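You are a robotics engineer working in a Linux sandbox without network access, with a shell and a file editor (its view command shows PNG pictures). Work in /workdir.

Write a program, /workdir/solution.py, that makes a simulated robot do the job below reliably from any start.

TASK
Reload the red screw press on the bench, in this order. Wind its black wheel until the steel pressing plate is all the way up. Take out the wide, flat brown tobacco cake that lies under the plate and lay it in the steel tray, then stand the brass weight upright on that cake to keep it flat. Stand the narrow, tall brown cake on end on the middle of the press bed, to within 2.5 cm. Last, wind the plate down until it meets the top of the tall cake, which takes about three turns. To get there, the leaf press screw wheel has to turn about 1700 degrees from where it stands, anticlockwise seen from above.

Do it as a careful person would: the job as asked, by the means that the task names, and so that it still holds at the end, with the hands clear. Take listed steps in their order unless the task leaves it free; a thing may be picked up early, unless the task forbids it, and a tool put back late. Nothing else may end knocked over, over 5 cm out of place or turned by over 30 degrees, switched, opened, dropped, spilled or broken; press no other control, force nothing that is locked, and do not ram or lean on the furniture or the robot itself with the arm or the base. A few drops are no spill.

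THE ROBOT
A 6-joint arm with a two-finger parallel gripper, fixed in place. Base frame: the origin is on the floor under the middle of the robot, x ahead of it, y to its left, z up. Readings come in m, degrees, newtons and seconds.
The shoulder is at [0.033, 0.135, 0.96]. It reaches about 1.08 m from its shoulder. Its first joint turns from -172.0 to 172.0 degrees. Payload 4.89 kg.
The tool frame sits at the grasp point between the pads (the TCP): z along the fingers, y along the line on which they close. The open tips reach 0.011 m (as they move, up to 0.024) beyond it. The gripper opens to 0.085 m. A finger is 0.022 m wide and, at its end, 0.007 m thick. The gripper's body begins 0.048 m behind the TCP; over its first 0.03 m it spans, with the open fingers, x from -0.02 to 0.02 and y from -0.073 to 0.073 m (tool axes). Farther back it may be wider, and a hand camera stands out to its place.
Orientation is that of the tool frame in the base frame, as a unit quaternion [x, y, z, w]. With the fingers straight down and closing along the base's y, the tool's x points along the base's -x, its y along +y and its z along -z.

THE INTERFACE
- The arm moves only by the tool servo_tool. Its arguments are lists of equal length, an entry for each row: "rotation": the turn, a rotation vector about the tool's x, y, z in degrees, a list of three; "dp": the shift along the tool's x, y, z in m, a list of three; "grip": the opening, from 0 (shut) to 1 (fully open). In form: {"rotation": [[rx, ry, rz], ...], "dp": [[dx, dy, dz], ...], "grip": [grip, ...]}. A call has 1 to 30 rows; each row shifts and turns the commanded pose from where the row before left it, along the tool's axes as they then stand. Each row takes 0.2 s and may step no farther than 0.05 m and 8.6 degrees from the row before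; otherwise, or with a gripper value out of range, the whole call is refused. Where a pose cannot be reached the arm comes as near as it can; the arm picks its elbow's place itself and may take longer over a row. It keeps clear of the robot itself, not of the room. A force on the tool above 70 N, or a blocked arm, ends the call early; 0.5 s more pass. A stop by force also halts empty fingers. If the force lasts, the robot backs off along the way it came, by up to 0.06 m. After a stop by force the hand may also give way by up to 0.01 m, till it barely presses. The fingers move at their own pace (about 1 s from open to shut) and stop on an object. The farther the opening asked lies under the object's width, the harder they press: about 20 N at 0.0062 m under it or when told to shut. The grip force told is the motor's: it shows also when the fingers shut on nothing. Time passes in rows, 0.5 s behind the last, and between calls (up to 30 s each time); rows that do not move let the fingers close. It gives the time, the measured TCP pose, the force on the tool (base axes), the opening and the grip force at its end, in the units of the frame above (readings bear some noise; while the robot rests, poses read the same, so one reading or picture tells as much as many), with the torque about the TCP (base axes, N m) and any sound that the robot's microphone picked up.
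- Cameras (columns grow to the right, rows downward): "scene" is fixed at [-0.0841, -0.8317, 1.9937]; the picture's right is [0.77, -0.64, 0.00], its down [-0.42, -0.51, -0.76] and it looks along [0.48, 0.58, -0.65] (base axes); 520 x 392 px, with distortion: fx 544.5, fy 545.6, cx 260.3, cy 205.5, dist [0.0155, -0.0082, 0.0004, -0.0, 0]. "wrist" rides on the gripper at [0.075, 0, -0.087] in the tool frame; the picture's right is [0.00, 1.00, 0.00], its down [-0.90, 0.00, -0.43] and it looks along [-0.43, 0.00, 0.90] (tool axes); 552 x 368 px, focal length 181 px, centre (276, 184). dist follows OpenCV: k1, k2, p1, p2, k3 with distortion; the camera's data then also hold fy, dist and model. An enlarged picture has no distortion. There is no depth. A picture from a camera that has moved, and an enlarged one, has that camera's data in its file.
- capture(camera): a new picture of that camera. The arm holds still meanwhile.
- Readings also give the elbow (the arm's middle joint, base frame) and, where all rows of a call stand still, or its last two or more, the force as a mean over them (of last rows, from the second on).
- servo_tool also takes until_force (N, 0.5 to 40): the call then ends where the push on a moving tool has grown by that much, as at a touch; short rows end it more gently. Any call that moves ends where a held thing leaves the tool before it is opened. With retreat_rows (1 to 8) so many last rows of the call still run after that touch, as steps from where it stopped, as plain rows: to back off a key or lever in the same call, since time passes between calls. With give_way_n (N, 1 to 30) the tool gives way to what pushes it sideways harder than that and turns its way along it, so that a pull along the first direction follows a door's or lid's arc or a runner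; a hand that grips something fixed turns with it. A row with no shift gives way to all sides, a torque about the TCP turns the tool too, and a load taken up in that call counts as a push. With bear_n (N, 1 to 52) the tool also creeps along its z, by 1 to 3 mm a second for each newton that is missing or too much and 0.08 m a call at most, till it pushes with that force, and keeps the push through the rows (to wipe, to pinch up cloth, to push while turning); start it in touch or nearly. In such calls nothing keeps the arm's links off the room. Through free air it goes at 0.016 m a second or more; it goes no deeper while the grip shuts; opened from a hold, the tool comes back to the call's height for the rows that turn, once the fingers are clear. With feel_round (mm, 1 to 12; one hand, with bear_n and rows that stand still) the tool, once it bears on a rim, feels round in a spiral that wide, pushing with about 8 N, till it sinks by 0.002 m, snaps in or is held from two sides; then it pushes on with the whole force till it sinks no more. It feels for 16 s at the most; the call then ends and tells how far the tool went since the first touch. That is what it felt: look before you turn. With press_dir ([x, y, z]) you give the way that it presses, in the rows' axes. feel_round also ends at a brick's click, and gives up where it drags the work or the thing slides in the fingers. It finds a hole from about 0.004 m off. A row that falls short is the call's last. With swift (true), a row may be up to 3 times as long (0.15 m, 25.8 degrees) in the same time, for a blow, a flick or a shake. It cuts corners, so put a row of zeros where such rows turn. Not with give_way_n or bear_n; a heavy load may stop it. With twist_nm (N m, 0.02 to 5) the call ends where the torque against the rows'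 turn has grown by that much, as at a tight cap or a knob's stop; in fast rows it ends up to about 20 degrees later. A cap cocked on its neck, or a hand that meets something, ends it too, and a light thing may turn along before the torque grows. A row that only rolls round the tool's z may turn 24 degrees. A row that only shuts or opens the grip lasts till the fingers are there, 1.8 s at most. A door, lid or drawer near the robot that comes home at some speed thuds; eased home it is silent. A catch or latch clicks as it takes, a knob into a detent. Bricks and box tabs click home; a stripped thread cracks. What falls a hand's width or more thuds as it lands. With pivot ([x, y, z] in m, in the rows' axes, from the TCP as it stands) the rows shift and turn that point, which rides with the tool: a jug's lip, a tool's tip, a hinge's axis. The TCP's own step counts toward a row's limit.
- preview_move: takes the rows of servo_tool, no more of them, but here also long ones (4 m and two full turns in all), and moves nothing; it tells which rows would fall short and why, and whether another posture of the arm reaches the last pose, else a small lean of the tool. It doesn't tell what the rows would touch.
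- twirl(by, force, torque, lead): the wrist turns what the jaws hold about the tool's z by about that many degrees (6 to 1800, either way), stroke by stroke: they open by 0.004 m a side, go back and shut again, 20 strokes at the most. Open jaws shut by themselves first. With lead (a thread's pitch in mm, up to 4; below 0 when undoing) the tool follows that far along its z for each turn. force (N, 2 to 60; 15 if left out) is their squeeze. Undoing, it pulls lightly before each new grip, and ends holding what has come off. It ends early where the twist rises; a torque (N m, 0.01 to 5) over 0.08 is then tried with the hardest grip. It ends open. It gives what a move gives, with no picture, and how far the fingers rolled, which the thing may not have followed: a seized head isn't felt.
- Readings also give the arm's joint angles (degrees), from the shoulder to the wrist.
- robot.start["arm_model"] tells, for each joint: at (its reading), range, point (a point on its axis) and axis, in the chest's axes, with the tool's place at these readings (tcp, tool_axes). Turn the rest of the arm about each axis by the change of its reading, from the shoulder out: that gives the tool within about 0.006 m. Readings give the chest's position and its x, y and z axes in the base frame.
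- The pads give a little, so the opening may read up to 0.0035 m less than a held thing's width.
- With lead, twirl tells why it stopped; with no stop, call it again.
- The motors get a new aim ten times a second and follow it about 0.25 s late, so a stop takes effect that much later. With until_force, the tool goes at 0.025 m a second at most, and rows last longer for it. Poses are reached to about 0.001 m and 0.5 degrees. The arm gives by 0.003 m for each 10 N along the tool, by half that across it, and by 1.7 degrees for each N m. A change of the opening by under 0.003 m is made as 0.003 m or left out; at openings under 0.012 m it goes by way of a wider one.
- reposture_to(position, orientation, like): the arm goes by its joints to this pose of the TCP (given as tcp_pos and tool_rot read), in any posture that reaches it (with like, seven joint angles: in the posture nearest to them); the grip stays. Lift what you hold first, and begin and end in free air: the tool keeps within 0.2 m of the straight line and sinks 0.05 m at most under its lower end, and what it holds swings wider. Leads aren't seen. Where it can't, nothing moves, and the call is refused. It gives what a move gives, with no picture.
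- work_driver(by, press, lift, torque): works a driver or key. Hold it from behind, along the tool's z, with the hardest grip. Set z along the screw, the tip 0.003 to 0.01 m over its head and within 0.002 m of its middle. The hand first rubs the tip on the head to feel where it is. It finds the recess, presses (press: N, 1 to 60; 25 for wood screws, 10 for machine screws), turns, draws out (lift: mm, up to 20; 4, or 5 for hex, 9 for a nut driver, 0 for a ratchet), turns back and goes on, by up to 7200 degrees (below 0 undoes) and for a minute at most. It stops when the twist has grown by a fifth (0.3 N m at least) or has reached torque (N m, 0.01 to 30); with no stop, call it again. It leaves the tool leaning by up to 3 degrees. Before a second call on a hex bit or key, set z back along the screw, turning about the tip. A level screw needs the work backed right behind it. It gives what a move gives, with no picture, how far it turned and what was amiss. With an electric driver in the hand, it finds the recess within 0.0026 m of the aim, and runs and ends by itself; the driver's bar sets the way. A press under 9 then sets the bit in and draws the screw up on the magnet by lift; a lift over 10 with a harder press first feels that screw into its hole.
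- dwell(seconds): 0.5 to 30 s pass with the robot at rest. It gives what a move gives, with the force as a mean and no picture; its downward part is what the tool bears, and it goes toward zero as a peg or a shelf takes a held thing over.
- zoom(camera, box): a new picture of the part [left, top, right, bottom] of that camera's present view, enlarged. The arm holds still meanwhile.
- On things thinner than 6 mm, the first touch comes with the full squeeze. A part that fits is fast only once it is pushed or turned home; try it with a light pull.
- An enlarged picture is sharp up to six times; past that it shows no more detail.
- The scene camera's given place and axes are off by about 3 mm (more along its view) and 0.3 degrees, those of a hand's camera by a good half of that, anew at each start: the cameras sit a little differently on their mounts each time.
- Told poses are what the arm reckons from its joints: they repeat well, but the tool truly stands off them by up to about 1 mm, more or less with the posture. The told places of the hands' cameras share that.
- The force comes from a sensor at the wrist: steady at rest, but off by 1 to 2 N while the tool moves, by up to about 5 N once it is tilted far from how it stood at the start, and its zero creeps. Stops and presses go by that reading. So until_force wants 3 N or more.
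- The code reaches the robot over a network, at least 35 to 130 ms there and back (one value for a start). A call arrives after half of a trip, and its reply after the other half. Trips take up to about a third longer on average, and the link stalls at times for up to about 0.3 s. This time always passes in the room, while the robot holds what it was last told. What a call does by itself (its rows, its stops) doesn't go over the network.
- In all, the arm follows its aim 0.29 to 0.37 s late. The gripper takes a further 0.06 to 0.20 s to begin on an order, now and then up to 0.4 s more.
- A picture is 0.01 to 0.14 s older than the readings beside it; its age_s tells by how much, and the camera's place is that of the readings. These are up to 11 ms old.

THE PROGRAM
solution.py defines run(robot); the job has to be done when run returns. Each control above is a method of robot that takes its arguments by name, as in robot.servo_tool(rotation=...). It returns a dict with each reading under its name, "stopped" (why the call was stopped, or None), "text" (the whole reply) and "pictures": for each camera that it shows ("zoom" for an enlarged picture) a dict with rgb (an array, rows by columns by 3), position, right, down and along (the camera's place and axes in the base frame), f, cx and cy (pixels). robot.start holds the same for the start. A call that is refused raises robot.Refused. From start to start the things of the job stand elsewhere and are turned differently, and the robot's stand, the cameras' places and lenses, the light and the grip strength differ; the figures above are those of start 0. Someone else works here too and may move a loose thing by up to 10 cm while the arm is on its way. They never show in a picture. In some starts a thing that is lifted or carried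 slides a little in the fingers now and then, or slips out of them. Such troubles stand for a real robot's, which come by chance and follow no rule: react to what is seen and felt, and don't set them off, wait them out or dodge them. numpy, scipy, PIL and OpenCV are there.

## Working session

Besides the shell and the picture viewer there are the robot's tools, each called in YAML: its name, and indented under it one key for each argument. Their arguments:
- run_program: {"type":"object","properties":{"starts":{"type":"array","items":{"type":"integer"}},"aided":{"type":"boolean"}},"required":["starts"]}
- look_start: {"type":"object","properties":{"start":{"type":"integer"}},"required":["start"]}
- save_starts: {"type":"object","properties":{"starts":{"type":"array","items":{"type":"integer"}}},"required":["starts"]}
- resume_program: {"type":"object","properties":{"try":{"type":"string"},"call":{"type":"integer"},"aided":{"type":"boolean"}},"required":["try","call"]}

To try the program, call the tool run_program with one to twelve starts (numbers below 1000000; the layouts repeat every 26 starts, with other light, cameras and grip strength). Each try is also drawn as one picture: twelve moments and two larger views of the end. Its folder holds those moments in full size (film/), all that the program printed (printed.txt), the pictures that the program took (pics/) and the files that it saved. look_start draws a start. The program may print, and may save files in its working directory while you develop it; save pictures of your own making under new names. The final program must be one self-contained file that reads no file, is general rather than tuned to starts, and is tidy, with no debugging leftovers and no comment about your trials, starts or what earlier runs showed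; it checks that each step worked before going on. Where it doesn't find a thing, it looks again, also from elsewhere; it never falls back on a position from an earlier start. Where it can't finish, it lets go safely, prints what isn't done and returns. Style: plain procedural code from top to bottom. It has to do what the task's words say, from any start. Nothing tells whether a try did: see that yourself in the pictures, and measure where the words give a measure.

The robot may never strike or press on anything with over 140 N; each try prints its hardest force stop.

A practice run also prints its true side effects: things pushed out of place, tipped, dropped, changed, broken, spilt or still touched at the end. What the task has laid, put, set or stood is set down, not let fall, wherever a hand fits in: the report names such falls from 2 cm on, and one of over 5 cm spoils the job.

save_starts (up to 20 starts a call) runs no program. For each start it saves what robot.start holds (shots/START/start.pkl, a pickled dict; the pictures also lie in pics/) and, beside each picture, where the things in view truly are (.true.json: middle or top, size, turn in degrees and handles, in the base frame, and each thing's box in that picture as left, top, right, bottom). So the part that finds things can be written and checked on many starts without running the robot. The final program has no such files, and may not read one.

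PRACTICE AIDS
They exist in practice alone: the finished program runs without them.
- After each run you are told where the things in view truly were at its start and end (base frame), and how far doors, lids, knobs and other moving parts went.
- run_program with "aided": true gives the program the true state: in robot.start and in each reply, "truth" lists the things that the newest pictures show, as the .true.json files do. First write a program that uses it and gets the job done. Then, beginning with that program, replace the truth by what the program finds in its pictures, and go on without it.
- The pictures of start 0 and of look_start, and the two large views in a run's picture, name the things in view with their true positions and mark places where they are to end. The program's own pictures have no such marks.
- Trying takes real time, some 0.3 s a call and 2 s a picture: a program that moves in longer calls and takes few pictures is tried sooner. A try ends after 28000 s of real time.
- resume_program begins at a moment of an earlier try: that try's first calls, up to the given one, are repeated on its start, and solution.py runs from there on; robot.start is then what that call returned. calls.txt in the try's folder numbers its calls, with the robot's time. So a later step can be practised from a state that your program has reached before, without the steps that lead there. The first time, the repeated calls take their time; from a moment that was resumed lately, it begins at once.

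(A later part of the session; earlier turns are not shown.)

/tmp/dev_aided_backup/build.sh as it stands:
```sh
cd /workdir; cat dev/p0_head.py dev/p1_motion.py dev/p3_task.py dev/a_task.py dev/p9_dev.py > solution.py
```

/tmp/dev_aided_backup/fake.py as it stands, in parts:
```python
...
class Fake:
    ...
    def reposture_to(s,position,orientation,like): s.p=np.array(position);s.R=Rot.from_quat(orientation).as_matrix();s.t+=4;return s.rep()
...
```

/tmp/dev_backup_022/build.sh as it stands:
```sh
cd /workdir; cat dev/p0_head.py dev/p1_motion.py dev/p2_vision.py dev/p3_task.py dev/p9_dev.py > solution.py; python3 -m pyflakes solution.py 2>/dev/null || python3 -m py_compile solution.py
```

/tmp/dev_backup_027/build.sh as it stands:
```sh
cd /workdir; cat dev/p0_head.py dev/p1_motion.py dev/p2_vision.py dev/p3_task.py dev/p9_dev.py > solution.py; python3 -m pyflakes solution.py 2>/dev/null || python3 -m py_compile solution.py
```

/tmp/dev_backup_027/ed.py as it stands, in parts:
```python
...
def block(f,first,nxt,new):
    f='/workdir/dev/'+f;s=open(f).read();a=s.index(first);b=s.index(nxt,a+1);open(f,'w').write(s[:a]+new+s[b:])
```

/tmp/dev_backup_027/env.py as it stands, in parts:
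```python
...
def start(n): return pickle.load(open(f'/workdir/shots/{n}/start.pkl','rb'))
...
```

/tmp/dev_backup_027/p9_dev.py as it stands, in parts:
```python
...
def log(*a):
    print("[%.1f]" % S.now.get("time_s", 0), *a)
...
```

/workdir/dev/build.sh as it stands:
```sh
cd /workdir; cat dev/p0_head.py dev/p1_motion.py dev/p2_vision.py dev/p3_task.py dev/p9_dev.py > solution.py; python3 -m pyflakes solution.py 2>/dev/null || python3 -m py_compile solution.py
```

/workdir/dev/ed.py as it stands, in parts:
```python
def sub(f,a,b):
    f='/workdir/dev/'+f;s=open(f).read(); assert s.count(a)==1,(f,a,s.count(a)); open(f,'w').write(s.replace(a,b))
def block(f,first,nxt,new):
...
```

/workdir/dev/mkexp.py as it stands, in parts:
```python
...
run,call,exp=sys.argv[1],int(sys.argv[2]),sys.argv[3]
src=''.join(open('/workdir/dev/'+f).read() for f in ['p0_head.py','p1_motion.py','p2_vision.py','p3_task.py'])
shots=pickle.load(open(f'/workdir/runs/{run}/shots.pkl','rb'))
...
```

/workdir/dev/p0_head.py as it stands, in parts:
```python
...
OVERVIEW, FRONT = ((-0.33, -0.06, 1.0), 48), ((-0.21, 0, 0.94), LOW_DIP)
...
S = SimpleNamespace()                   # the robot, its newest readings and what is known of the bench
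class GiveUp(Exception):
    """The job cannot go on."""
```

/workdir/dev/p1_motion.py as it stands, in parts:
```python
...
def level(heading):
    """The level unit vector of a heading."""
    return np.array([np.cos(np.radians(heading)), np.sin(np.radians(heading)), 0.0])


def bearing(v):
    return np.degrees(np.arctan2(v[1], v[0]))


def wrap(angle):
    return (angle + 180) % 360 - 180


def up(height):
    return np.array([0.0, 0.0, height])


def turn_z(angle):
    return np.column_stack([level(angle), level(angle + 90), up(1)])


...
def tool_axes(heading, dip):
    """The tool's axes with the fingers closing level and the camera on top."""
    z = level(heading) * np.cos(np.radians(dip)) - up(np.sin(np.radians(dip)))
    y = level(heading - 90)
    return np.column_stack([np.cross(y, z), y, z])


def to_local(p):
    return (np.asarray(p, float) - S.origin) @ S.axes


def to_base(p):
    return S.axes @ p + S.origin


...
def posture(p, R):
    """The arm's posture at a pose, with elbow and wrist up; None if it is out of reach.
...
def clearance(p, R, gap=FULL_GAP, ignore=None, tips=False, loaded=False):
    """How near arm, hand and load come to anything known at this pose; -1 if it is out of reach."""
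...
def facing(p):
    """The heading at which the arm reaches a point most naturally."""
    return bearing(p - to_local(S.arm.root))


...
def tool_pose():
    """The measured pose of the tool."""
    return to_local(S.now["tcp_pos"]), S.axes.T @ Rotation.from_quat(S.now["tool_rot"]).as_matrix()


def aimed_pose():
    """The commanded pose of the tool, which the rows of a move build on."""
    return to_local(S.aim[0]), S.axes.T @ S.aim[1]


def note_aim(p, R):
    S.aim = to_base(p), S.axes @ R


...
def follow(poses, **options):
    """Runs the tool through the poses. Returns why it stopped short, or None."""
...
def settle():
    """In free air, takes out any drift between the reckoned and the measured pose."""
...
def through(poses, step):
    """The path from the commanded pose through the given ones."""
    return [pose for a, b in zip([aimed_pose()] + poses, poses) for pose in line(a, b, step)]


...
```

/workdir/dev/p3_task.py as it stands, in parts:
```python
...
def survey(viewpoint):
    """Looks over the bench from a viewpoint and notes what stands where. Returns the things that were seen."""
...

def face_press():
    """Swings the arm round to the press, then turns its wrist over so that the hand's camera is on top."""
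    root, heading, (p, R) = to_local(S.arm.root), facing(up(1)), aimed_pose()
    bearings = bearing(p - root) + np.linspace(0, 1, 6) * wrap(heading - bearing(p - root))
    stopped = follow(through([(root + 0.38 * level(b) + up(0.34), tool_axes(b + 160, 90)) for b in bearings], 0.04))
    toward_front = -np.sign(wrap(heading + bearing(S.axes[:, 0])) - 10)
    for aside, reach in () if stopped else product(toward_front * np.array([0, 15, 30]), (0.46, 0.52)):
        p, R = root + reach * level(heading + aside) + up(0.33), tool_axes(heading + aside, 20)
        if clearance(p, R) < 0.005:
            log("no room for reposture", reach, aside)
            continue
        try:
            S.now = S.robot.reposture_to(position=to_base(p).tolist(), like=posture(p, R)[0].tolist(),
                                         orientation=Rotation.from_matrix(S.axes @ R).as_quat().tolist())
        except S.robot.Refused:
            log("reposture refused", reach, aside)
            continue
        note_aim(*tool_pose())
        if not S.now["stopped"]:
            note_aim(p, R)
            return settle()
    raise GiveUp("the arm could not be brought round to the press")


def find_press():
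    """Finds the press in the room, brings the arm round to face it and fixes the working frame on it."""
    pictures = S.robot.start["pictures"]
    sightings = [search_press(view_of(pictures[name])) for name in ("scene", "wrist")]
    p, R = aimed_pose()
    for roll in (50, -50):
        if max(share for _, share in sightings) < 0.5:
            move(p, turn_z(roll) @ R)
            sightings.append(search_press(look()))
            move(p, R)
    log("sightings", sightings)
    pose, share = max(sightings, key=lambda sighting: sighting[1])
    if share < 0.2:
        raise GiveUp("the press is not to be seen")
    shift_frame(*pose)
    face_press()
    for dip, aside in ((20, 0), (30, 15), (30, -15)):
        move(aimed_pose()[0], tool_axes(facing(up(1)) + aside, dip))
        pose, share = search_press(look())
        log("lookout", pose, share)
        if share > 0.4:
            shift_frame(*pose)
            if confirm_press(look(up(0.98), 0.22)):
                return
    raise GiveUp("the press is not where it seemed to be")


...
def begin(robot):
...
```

```bash
cd /workdir && grep sightings runs/033_start101/log.txt; python3 - <<'EOF'
import sys; sys.path.insert(0,'/workdir/dev')
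from ed import *
block('p3_task.py','def face_press():','def find_press():','''def face_press():
    """Swings the arm round to the press, clear of the mast, then turns its wrist over to have the camera on top."""
    root, heading, (p, R) = to_local(S.arm.root), facing(up(1)), aimed_pose()
    ahead = -bearing(S.axes[:, 0])
    first, last = (ahead + np.clip(wrap(b - ahead), -50, 75) for b in (bearing(p - root), heading))
    swing = turn_z(first - bearing(p - root))
    drawn_in = [(root + 0.38 * level(b) + up(0.34), tool_axes(b + 160, 90)) for b in np.linspace(first, last, 6)]
    follow(through([(root + swing @ (p - root), swing @ R)] + drawn_in, 0.04))
    if "out of reach" in S.now["text"]: log("swing short", S.now["joint angles"])
    for aside, reach in () if S.now["stopped"] else product((0, 15, 30), (0.46, 0.52)):
        toward = heading - aside * np.sign(wrap(heading - ahead - 10))
        p, R = root + reach * level(toward) + up(0.33), tool_axes(toward, 20)
        if clearance(p, R) < 0.005:
            continue
        try:
            S.now = S.robot.reposture_to(position=to_base(p).tolist(), like=posture(p, R)[0].tolist(),
                                         orientation=Rotation.from_matrix(S.axes @ R).as_quat().tolist())
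        except S.robot.Refused:
            log("reposture refused", reach, aside)
            continue
        note_aim(*tool_pose())
        if not S.now["stopped"]:
            note_aim(p, R)
            return settle()
    raise GiveUp("the arm could not be brought round to the press")


''')
EOF
cat > dev/x12.py <<'EOF'

def run(robot):
    begin(robot)
    j = robot.start["joint angles"]
    try: find_press(); survey(OVERVIEW); print("found reloaded", j[0], S.origin.round(3), round(bearing(S.axes[:, 0])), list(S.foot), S.now["joint angles"])
    except GiveUp as e: print("Stopped", e)
EOF
cat dev/p0_head.py dev/p1_motion.py dev/p2_vision.py dev/p3_task.py dev/x12.py dev/p9_dev.py > solution.py
```

```text
[19.1] sightings [(array([  0.2714,  -0.7819, -89.5507]), np.float64(0.43137254901960786)), (array([  0.7577,  -0.6882, -89.5599]), np.float64(0.421875)), (array([  0.8707,  -0.4525, -80.003 ]), np.float64(0.06451612903225806)), (array([  0.2745,  -0.782 , -89.0687]), np.float64(0.7083333333333334))]
```

run_program:
  starts: [75,80,87,95,101,86,31,22,34,60]
  aided: true

```text
start 75: the program ran to its end; ended at 20 s after 7 calls; force stops 0; side effects: none; picture: runs/035_start75/film.png
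truly, at the start (base frame, m): leaf press screw wheel middle [0.282, -0.789, 1.119], turned to 1700.0 degrees (shut 0.0, open 2240.0); parts tray top [0.01, -0.75, 0.824], turned 90.0 degrees; test weight middle [0.15, -0.55, 0.851], turned 0.0 degrees; pressed tobacco cake middle [0.3, -0.56, 0.842], turned 0.0 degrees
truly, at the end (base frame, m): leaf press screw wheel middle [0.282, -0.789, 1.119], turned to 1700.0 degrees (shut 0.0, open 2240.0); pressed tobacco cake middle [0.28, -0.78, 0.862], turned 0.0 degrees; parts tray top [0.01, -0.75, 0.824], turned 90.0 degrees; test weight middle [0.15, -0.55, 0.851], turned 0.0 degrees; pressed tobacco cake middle [0.3, -0.56, 0.842], turned 0.0 degrees; leaf press platen middle [0.28, -0.78, 0.897], slid to 0.0425 (shut 0.0, open 0.056); tied leaf stack middle [0.52, -0.54, 0.832], turned 174.0 degrees; gloves drawer middle [0.2, -0.645, 0.701], slid to 0.0 (shut 0.0, open 0.348); parts tray middle [0.01, -0.75, 0.835], turned 90.0 degrees
truly, parts that move: leaf press screw wheel turns from 0 (shut) to 2240 (open) degrees: 1700 at the start, 1700 to 1700 on the way, 1700 at the end; leaf press needle turns from 0 (shut) to 180 (open) degrees: -0 at the start, -0 to -0 on the way, -0 at the end; leaf press platen slides from 0 (shut) to 56 (open) mm: 42.5 at the start, 42.5 to 42.5 on the way, 42.5 at the end; gloves drawer slides from 0 (shut) to 348 (open) mm: 0 at the start, 0 to 0 on the way, 0 at the end
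found reloaded -15.5 [ 0.284 -0.779  0.   ] -90 ['tall cake', 'weight'] [-84.6, 1.1, 0.0, 109.5, -27.4, -93.4, 3.9] t 19.8 calls 7

start 80: the program ran to its end; ended at 21 s after 7 calls; force stops 0; side effects: none; picture: runs/035_start80/film.png
truly, at the start (base frame, m): leaf press screw wheel middle [0.686, -0.359, 1.119], turned to 1700.0 degrees (shut 0.0, open 2240.0); parts tray top [0.467, -0.523, 0.824], turned 135.0 degrees; test weight middle [0.424, -0.283, 0.851], turned 45.0 degrees; pressed tobacco cake middle [0.537, -0.184, 0.842], turned 45.0 degrees; leaf conditioner door middle [0.119, -0.644, 0.993], turned to 0.0 degrees (shut 0.0, open 110.0)
truly, at the end (base frame, m): leaf press screw wheel middle [0.686, -0.359, 1.119], turned to 1700.0 degrees (shut 0.0, open 2240.0); pressed tobacco cake middle [0.679, -0.354, 0.862], turned 45.0 degrees; parts tray top [0.467, -0.523, 0.824], turned 135.0 degrees; test weight middle [0.424, -0.283, 0.851], turned 45.0 degrees; pressed tobacco cake middle [0.537, -0.184, 0.842], turned 45.0 degrees; leaf press platen middle [0.679, -0.354, 0.897], slid to 0.0425 (shut 0.0, open 0.056); tied leaf stack middle [0.679, -0.014, 0.832], turned -141.0 degrees; gloves drawer middle [0.527, -0.315, 0.701], slid to 0.0 (shut 0.0, open 0.348); parts tray middle [0.467, -0.523, 0.835], turned 135.0 degrees
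truly, parts that move: leaf press screw wheel turns from 0 (shut) to 2240 (open) degrees: 1700 at the start, 1700 to 1700 on the way, 1700 at the end; leaf conditioner door turns from 0 (shut) to 110 (open) degrees: 0 at the start, 0 to 0 on the way, 0 at the end; leaf press needle turns from 0 (shut) to 180 (open) degrees: -0 at the start, -0 to -0 on the way, -0 at the end; leaf press platen slides from 0 (shut) to 56 (open) mm: 42.5 at the start, 42.5 to 42.5 on the way, 42.5 at the end; gloves drawer slides from 0 (shut) to 348 (open) mm: 0 at the start, 0 to 0 on the way, 0 at the end
found reloaded -84.4 [ 0.679 -0.35   0.   ] -45 ['tall cake', 'weight'] [-46.2, -14.5, 0.0, 123.1, -29.5, -89.2, -1.1] t 20.6 calls 7

start 87: the program ran to its end; ended at 22 s after 7 calls; force stops 0; side effects: none; picture: runs/035_start87/film.png
truly, at the start (base frame, m): leaf press screw wheel middle [0.686, -0.288, 1.119], turned to 1700.0 degrees (shut 0.0, open 2240.0); parts tray top [0.467, -0.453, 0.824], turned 135.0 degrees; test weight middle [0.424, -0.212, 0.851], turned 45.0 degrees; pressed tobacco cake middle [0.537, -0.113, 0.842], turned 45.0 degrees; leaf conditioner door middle [0.119, -0.573, 0.993], turned to 0.0 degrees (shut 0.0, open 110.0); leaf conditioner timer dial middle [-0.04, -0.731, 1.01], turned to -0.0 degrees (shut 0.0, open 120.0)
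truly, at the end (base frame, m): leaf press screw wheel middle [0.686, -0.288, 1.119], turned to 1700.0 degrees (shut 0.0, open 2240.0); pressed tobacco cake middle [0.679, -0.283, 0.862], turned 45.0 degrees; parts tray top [0.467, -0.453, 0.824], turned 135.0 degrees; test weight middle [0.424, -0.212, 0.851], turned 45.0 degrees; pressed tobacco cake middle [0.537, -0.113, 0.842], turned 45.0 degrees; leaf press platen middle [0.679, -0.283, 0.897], slid to 0.0425 (shut 0.0, open 0.056); gloves drawer middle [0.527, -0.244, 0.701], slid to 0.0 (shut 0.0, open 0.348); tied leaf stack middle [0.679, 0.056, 0.832], turned -141.0 degrees; parts tray middle [0.467, -0.453, 0.835], turned 135.0 degrees
truly, parts that move: leaf press screw wheel turns from 0 (shut) to 2240 (open) degrees: 1700 at the start, 1700 to 1700 on the way, 1700 at the end; leaf conditioner door turns from 0 (shut) to 110 (open) degrees: 0 at the start, 0 to 0 on the way, 0 at the end; leaf conditioner timer dial turns from 0 (shut) to 120 (open) degrees: -0 at the start, -0 to -0 on the way, -0 at the end; leaf press platen slides from 0 (shut) to 56 (open) mm: 42.5 at the start, 42.5 to 42.5 on the way, 42.5 at the end; leaf press needle turns from 0 (shut) to 180 (open) degrees: -0 at the start, -0 to -0 on the way, -0 at the end; gloves drawer slides from 0 (shut) to 348 (open) mm: 0 at the start, 0 to 0 on the way, 0 at the end
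found reloaded -93.3 [ 0.68  -0.283  0.   ] -45 ['tall cake', 'weight'] [-30.0, -15.0, 0.0, 123.7, -30.0, -100.0, 11.3] t 21.9 calls 7

start 95: the program ran to its end; ended at 22 s after 7 calls; force stops 0; side effects: none; picture: runs/035_start95/film.png
truly, at the start (base frame, m): leaf press screw wheel middle [0.43, 0.686, 1.119], turned to 1700.0 degrees (shut 0.0, open 2240.0); pressed tobacco cake middle [0.424, 0.679, 0.862], turned 135.0 degrees; parts tray top [0.594, 0.467, 0.824], turned -135.0 degrees; test weight middle [0.354, 0.424, 0.851], turned 135.0 degrees; pressed tobacco cake middle [0.255, 0.537, 0.842], turned 135.0 degrees; leaf press bed top [0.424, 0.679, 0.85], turned -45.0 degrees
truly, at the end (base frame, m): leaf press screw wheel middle [0.43, 0.686, 1.119], turned to 1700.0 degrees (shut 0.0, open 2240.0); pressed tobacco cake middle [0.424, 0.679, 0.862], turned 135.0 degrees; parts tray top [0.594, 0.467, 0.824], turned -135.0 degrees; test weight middle [0.354, 0.424, 0.851], turned 135.0 degrees; pressed tobacco cake middle [0.255, 0.537, 0.842], turned 135.0 degrees; leaf press bed top [0.424, 0.679, 0.85], turned -45.0 degrees; leaf press platen middle [0.424, 0.679, 0.897], slid to 0.0425 (shut 0.0, open 0.056); gloves drawer middle [0.385, 0.527, 0.701], slid to 0.0 (shut 0.0, open 0.348); tied leaf stack middle [0.085, 0.679, 0.832], turned -51.0 degrees; parts tray middle [0.594, 0.467, 0.835], turned -135.0 degrees
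truly, parts that move: leaf press screw wheel turns from 0 (shut) to 2240 (open) degrees: 1700 at the start, 1700 to 1700 on the way, 1700 at the end; leaf press needle turns from 0 (shut) to 180 (open) degrees: -0 at the start, -0 to -0 on the way, -0 at the end; leaf press platen slides from 0 (shut) to 56 (open) mm: 42.5 at the start, 42.5 to 42.5 on the way, 42.5 at the end; gloves drawer slides from 0 (shut) to 348 (open) mm: 0 at the start, 0 to 0 on the way, 0 at the end
found reloaded 86.3 [0.425 0.676 0.   ] 45 ['tall cake', 'weight'] [51.3, -4.5, 0.0, 115.0, -27.5, -94.3, 4.7] t 21.9 calls 7

start 101: the program ran to its end; ended at 33 s after 13 calls; force stops 0; side effects: none; picture: runs/035_start101/film.png
truly, at the start (base frame, m): leaf press screw wheel middle [0.282, -0.789, 1.119], turned to 1700.0 degrees (shut 0.0, open 2240.0); parts tray top [0.01, -0.75, 0.824], turned 90.0 degrees; test weight middle [0.15, -0.55, 0.851], turned 0.0 degrees; pressed tobacco cake middle [0.3, -0.56, 0.842], turned 0.0 degrees
truly, at the end (base frame, m): leaf press screw wheel middle [0.282, -0.789, 1.119], turned to 1700.0 degrees (shut 0.0, open 2240.0); pressed tobacco cake middle [0.28, -0.78, 0.862], turned 0.0 degrees; parts tray top [0.01, -0.75, 0.824], turned 90.0 degrees; test weight middle [0.15, -0.55, 0.851], turned 0.0 degrees; pressed tobacco cake middle [0.3, -0.56, 0.842], turned 0.0 degrees; leaf press platen middle [0.28, -0.78, 0.897], slid to 0.0425 (shut 0.0, open 0.056); tied leaf stack middle [0.52, -0.54, 0.832], turned 174.0 degrees; gloves drawer middle [0.2, -0.645, 0.701], slid to 0.0 (shut 0.0, open 0.348); parts tray middle [0.01, -0.75, 0.835], turned 90.0 degrees
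truly, parts that move: leaf press screw wheel turns from 0 (shut) to 2240 (open) degrees: 1700 at the start, 1700 to 1700 on the way, 1700 at the end; leaf press needle turns from 0 (shut) to 180 (open) degrees: -0 at the start, -0 to -0 on the way, -0 at the end; leaf press platen slides from 0 (shut) to 56 (open) mm: 42.5 at the start, 42.5 to 42.5 on the way, 42.5 at the end; gloves drawer slides from 0 (shut) to 348 (open) mm: 0 at the start, 0 to 0 on the way, 0 at the end
found reloaded -15.5 [ 0.282 -0.777  0.   ] -90 ['tall cake', 'weight'] [-84.5, 0.8, 0.0, 109.8, -27.4, -93.7, 4.1] t 32.7 calls 13

start 86: the program ran to its end; ended at 20 s after 7 calls; force stops 0; side effects: none; picture: runs/035_start86/film.png
truly, at the start (base frame, m): leaf press screw wheel middle [0.282, -0.789, 1.119], turned to 1700.0 degrees (shut 0.0, open 2240.0); parts tray top [0.01, -0.75, 0.824], turned 90.0 degrees; test weight middle [0.15, -0.55, 0.851], turned 0.0 degrees; pressed tobacco cake middle [0.3, -0.56, 0.842], turned 0.0 degrees; leaf press bed top [0.28, -0.78, 0.85], turned 180.0 degrees
truly, at the end (base frame, m): leaf press screw wheel middle [0.282, -0.789, 1.119], turned to 1700.0 degrees (shut 0.0, open 2240.0); parts tray top [0.01, -0.75, 0.824], turned 90.0 degrees; test weight middle [0.15, -0.55, 0.851], turned 0.0 degrees; pressed tobacco cake middle [0.3, -0.56, 0.842], turned 0.0 degrees; leaf press platen middle [0.28, -0.78, 0.897], slid to 0.0425 (shut 0.0, open 0.056); gloves drawer middle [0.2, -0.645, 0.701], slid to 0.0 (shut 0.0, open 0.348); tied leaf stack middle [0.52, -0.54, 0.832], turned 174.0 degrees; parts tray middle [0.01, -0.75, 0.835], turned 90.0 degrees
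truly, parts that move: leaf press screw wheel turns from 0 (shut) to 2240 (open) degrees: 1700 at the start, 1700 to 1700 on the way, 1700 at the end; leaf press needle turns from 0 (shut) to 180 (open) degrees: -0 at the start, -0 to -0 on the way, -0 at the end; leaf press platen slides from 0 (shut) to 56 (open) mm: 42.5 at the start, 42.5 to 42.5 on the way, 42.5 at the end; gloves drawer slides from 0 (shut) to 348 (open) mm: 0 at the start, 0 to 0 on the way, 0 at the end
found reloaded -66.8 [ 0.28  -0.782  0.   ] -90 ['tall cake', 'weight'] [-85.1, 1.3, 0.0, 109.5, -27.2, -93.1, 3.6] t 19.9 calls 7

start 31: the program ran to its end; ended at 21 s after 7 calls; force stops 0; side effects: none; picture: runs/035_start31/film.png
truly, at the start (base frame, m): leaf press screw wheel middle [0.324, 0.722, 1.119], turned to 1700.0 degrees (shut 0.0, open 2240.0); parts tray top [0.488, 0.502, 0.824], turned -135.0 degrees; test weight middle [0.247, 0.46, 0.851], turned 135.0 degrees; pressed tobacco cake middle [0.148, 0.573, 0.842], turned 135.0 degrees
truly, at the end (base frame, m): leaf press screw wheel middle [0.324, 0.722, 1.119], turned to 1700.0 degrees (shut 0.0, open 2240.0); parts tray top [0.488, 0.502, 0.824], turned -135.0 degrees; test weight middle [0.247, 0.46, 0.851], turned 135.0 degrees; pressed tobacco cake middle [0.148, 0.573, 0.842], turned 135.0 degrees; leaf press platen middle [0.318, 0.714, 0.897], slid to 0.0425 (shut 0.0, open 0.056); tied leaf stack middle [-0.021, 0.714, 0.832], turned -51.0 degrees; gloves drawer middle [0.279, 0.562, 0.701], slid to 0.0 (shut 0.0, open 0.348); parts tray middle [0.488, 0.502, 0.835], turned -135.0 degrees
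truly, parts that move: leaf press screw wheel turns from 0 (shut) to 2240 (open) degrees: 1700 at the start, 1700 to 1700 on the way, 1700 at the end; leaf press needle turns from 0 (shut) to 180 (open) degrees: -0 at the start, -0 to -0 on the way, -0 at the end; leaf press platen slides from 0 (shut) to 56 (open) mm: 42.5 at the start, 42.5 to 42.5 on the way, 42.5 at the end; gloves drawer slides from 0 (shut) to 348 (open) mm: 0 at the start, 0 to 0 on the way, 0 at the end
found reloaded 90.8 [0.317 0.716 0.   ] 45 ['tall cake', 'weight'] [74.5, 1.8, 0.0, 109.6, -30.3, -109.3, 22.6] t 20.4 calls 7

start 22: the program ran to its end; ended at 21 s after 7 calls; force stops 0; side effects: none; picture: runs/035_start22/film.png
truly, at the start (base frame, m): leaf press screw wheel middle [0.686, -0.288, 1.119], turned to 1700.0 degrees (shut 0.0, open 2240.0); parts tray top [0.467, -0.453, 0.824], turned 135.0 degrees; test weight middle [0.424, -0.212, 0.851], turned 45.0 degrees; pressed tobacco cake middle [0.537, -0.113, 0.842], turned 45.0 degrees; leaf conditioner door middle [0.119, -0.573, 0.993], turned to 0.0 degrees (shut 0.0, open 110.0)
truly, at the end (base frame, m): leaf press screw wheel middle [0.686, -0.288, 1.119], turned to 1700.0 degrees (shut 0.0, open 2240.0); pressed tobacco cake middle [0.679, -0.283, 0.862], turned 45.0 degrees; parts tray top [0.467, -0.453, 0.824], turned 135.0 degrees; test weight middle [0.424, -0.212, 0.851], turned 45.0 degrees; pressed tobacco cake middle [0.537, -0.113, 0.842], turned 45.0 degrees; leaf press platen middle [0.679, -0.283, 0.897], slid to 0.0425 (shut 0.0, open 0.056); gloves drawer middle [0.527, -0.244, 0.701], slid to 0.0 (shut 0.0, open 0.348); tied leaf stack middle [0.679, 0.057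, 0.832], turned -141.0 degrees; parts tray middle [0.467, -0.453, 0.835], turned 135.0 degrees
truly, parts that move: leaf press screw wheel turns from 0 (shut) to 2240 (open) degrees: 1700 at the start, 1700 to 1700 on the way, 1700 at the end; leaf conditioner door turns from 0 (shut) to 110 (open) degrees: 0 at the start, 0 to 0 on the way, 0 at the end; leaf press needle turns from 0 (shut) to 180 (open) degrees: -0 at the start, -0 to -0 on the way, -0 at the end; leaf press platen slides from 0 (shut) to 56 (open) mm: 42.5 at the start, 42.5 to 42.5 on the way, 42.5 at the end; gloves drawer slides from 0 (shut) to 348 (open) mm: 0 at the start, 0 to 0 on the way, 0 at the end
found reloaded -89.2 [ 0.679 -0.286  0.   ] -45 ['tall cake', 'weight'] [-31.3, -15.5, 0.0, 123.9, -30.2, -98.9, 10.1] t 21.1 calls 7

start 34: the program ran to its end; ended at 20 s after 8 calls; force stops 0; side effects: none; picture: runs/035_start34/film.png
truly, at the start (base frame, m): leaf press screw wheel middle [0.282, -0.789, 1.119], turned to 1700.0 degrees (shut 0.0, open 2240.0); parts tray top [0.01, -0.75, 0.824], turned 90.0 degrees; test weight middle [0.15, -0.55, 0.851], turned 0.0 degrees; pressed tobacco cake middle [0.3, -0.56, 0.842], turned 0.0 degrees; leaf press bed top [0.28, -0.78, 0.85], turned 180.0 degrees
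truly, at the end (base frame, m): leaf press screw wheel middle [0.282, -0.789, 1.119], turned to 1700.0 degrees (shut 0.0, open 2240.0); pressed tobacco cake middle [0.28, -0.78, 0.862], turned 0.0 degrees; parts tray top [0.01, -0.75, 0.824], turned 90.0 degrees; test weight middle [0.15, -0.55, 0.851], turned 0.0 degrees; pressed tobacco cake middle [0.3, -0.56, 0.842], turned 0.0 degrees; leaf press platen middle [0.28, -0.78, 0.897], slid to 0.0425 (shut 0.0, open 0.056); tied leaf stack middle [0.52, -0.54, 0.832], turned 174.0 degrees; gloves drawer middle [0.2, -0.645, 0.701], slid to 0.0 (shut 0.0, open 0.348); parts tray middle [0.01, -0.75, 0.835], turned 90.0 degrees
truly, parts that move: leaf press screw wheel turns from 0 (shut) to 2240 (open) degrees: 1700 at the start, 1700 to 1700 on the way, 1700 at the end; leaf press needle turns from 0 (shut) to 180 (open) degrees: -0 at the start, -0 to -0 on the way, -0 at the end; leaf press platen slides from 0 (shut) to 56 (open) mm: 42.5 at the start, 42.5 to 42.5 on the way, 42.5 at the end; gloves drawer slides from 0 (shut) to 348 (open) mm: 0 at the start, 0 to 0 on the way, 0 at the end
found reloaded -49.5 [ 0.282 -0.777  0.   ] -90 ['tall cake', 'weight'] [-84.0, 1.0, 0.0, 109.7, -27.1, -94.3, 4.5] t 20.1 calls 8

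start 60: the program ran to its end; ended at 25 s after 8 calls; force stops 0; side effects: none; picture: runs/035_start60/film.png
truly, at the start (base frame, m): leaf press screw wheel middle [0.282, -0.789, 1.119], turned to 1700.0 degrees (shut 0.0, open 2240.0); parts tray top [0.01, -0.75, 0.824], turned 90.0 degrees; test weight middle [0.15, -0.55, 0.851], turned 0.0 degrees; pressed tobacco cake middle [0.3, -0.56, 0.842], turned 0.0 degrees; leaf conditioner door middle [-0.321, -0.589, 0.993], turned to 0.0 degrees (shut 0.0, open 110.0)
truly, at the end (base frame, m): leaf press screw wheel middle [0.282, -0.789, 1.119], turned to 1700.0 degrees (shut 0.0, open 2240.0); pressed tobacco cake middle [0.28, -0.78, 0.862], turned 0.0 degrees; parts tray top [0.01, -0.75, 0.824], turned 90.0 degrees; test weight middle [0.15, -0.55, 0.851], turned 0.0 degrees; pressed tobacco cake middle [0.3, -0.56, 0.842], turned 0.0 degrees; leaf press platen middle [0.28, -0.78, 0.897], slid to 0.0425 (shut 0.0, open 0.056); tied leaf stack middle [0.52, -0.54, 0.832], turned 174.0 degrees; gloves drawer middle [0.2, -0.645, 0.701], slid to 0.0 (shut 0.0, open 0.348); parts tray middle [0.01, -0.75, 0.835], turned 90.0 degrees
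truly, parts that move: leaf press screw wheel turns from 0 (shut) to 2240 (open) degrees: 1700 at the start, 1700 to 1700 on the way, 1700 at the end; leaf conditioner door turns from 0 (shut) to 110 (open) degrees: 0 at the start, 0 to 0 on the way, 0 at the end; leaf press needle turns from 0 (shut) to 180 (open) degrees: -0 at the start, -0 to -0 on the way, -0 at the end; leaf press platen slides from 0 (shut) to 56 (open) mm: 42.5 at the start, 42.5 to 42.5 on the way, 42.5 at the end; gloves drawer slides from 0 (shut) to 348 (open) mm: 0 at the start, 0 to 0 on the way, 0 at the end
found reloaded -113.9 [ 0.281 -0.779  0.   ] -90 ['tall cake', 'weight'] [-84.4, 1.2, 0.0, 109.6, -27.1, -94.0, 4.1] t 25.2 calls 8
```

```bash
cd /workdir && grep -E "swing|refused|lookout|travel" runs/035_start*/log.txt | cut -c1-200
```

```text
runs/035_start101/log.txt:[28.1] lookout [-0.0072  0.0072 -0.7182] 0.6697247706422018
runs/035_start22/log.txt:[15.2] lookout [-0.0013  0.0028  0.4138] 0.7619047619047619
runs/035_start31/log.txt:[14.9] lookout [-0.0038  0.0064 -0.1398] 0.7802197802197802
runs/035_start34/log.txt:[14.0] lookout [-0.0011  0.0016  0.0291] 0.660377358490566
runs/035_start60/log.txt:[20.0] lookout [-0.0022 -0.0045  0.058 ] 0.6822429906542056
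runs/035_start75/log.txt:[14.0] lookout [-0.004   0.0151  1.4507] 0.6481481481481481
runs/035_start80/log.txt:[15.2] lookout [-0.0041  0.0057  0.2826] 0.671875
runs/035_start86/log.txt:[14.8] lookout [0.001  0.0028 0.1466] 0.6635514018691588
runs/035_start87/log.txt:[15.8] lookout [-0.0057 -0.001   0.1809] 0.7560975609756098
runs/035_start95/log.txt:[16.0] lookout [-0.0055  0.0023 -0.3882] 0.6290322580645161
```

```bash
cd /workdir && sh dev/build.sh
```

```text
(no output)
```

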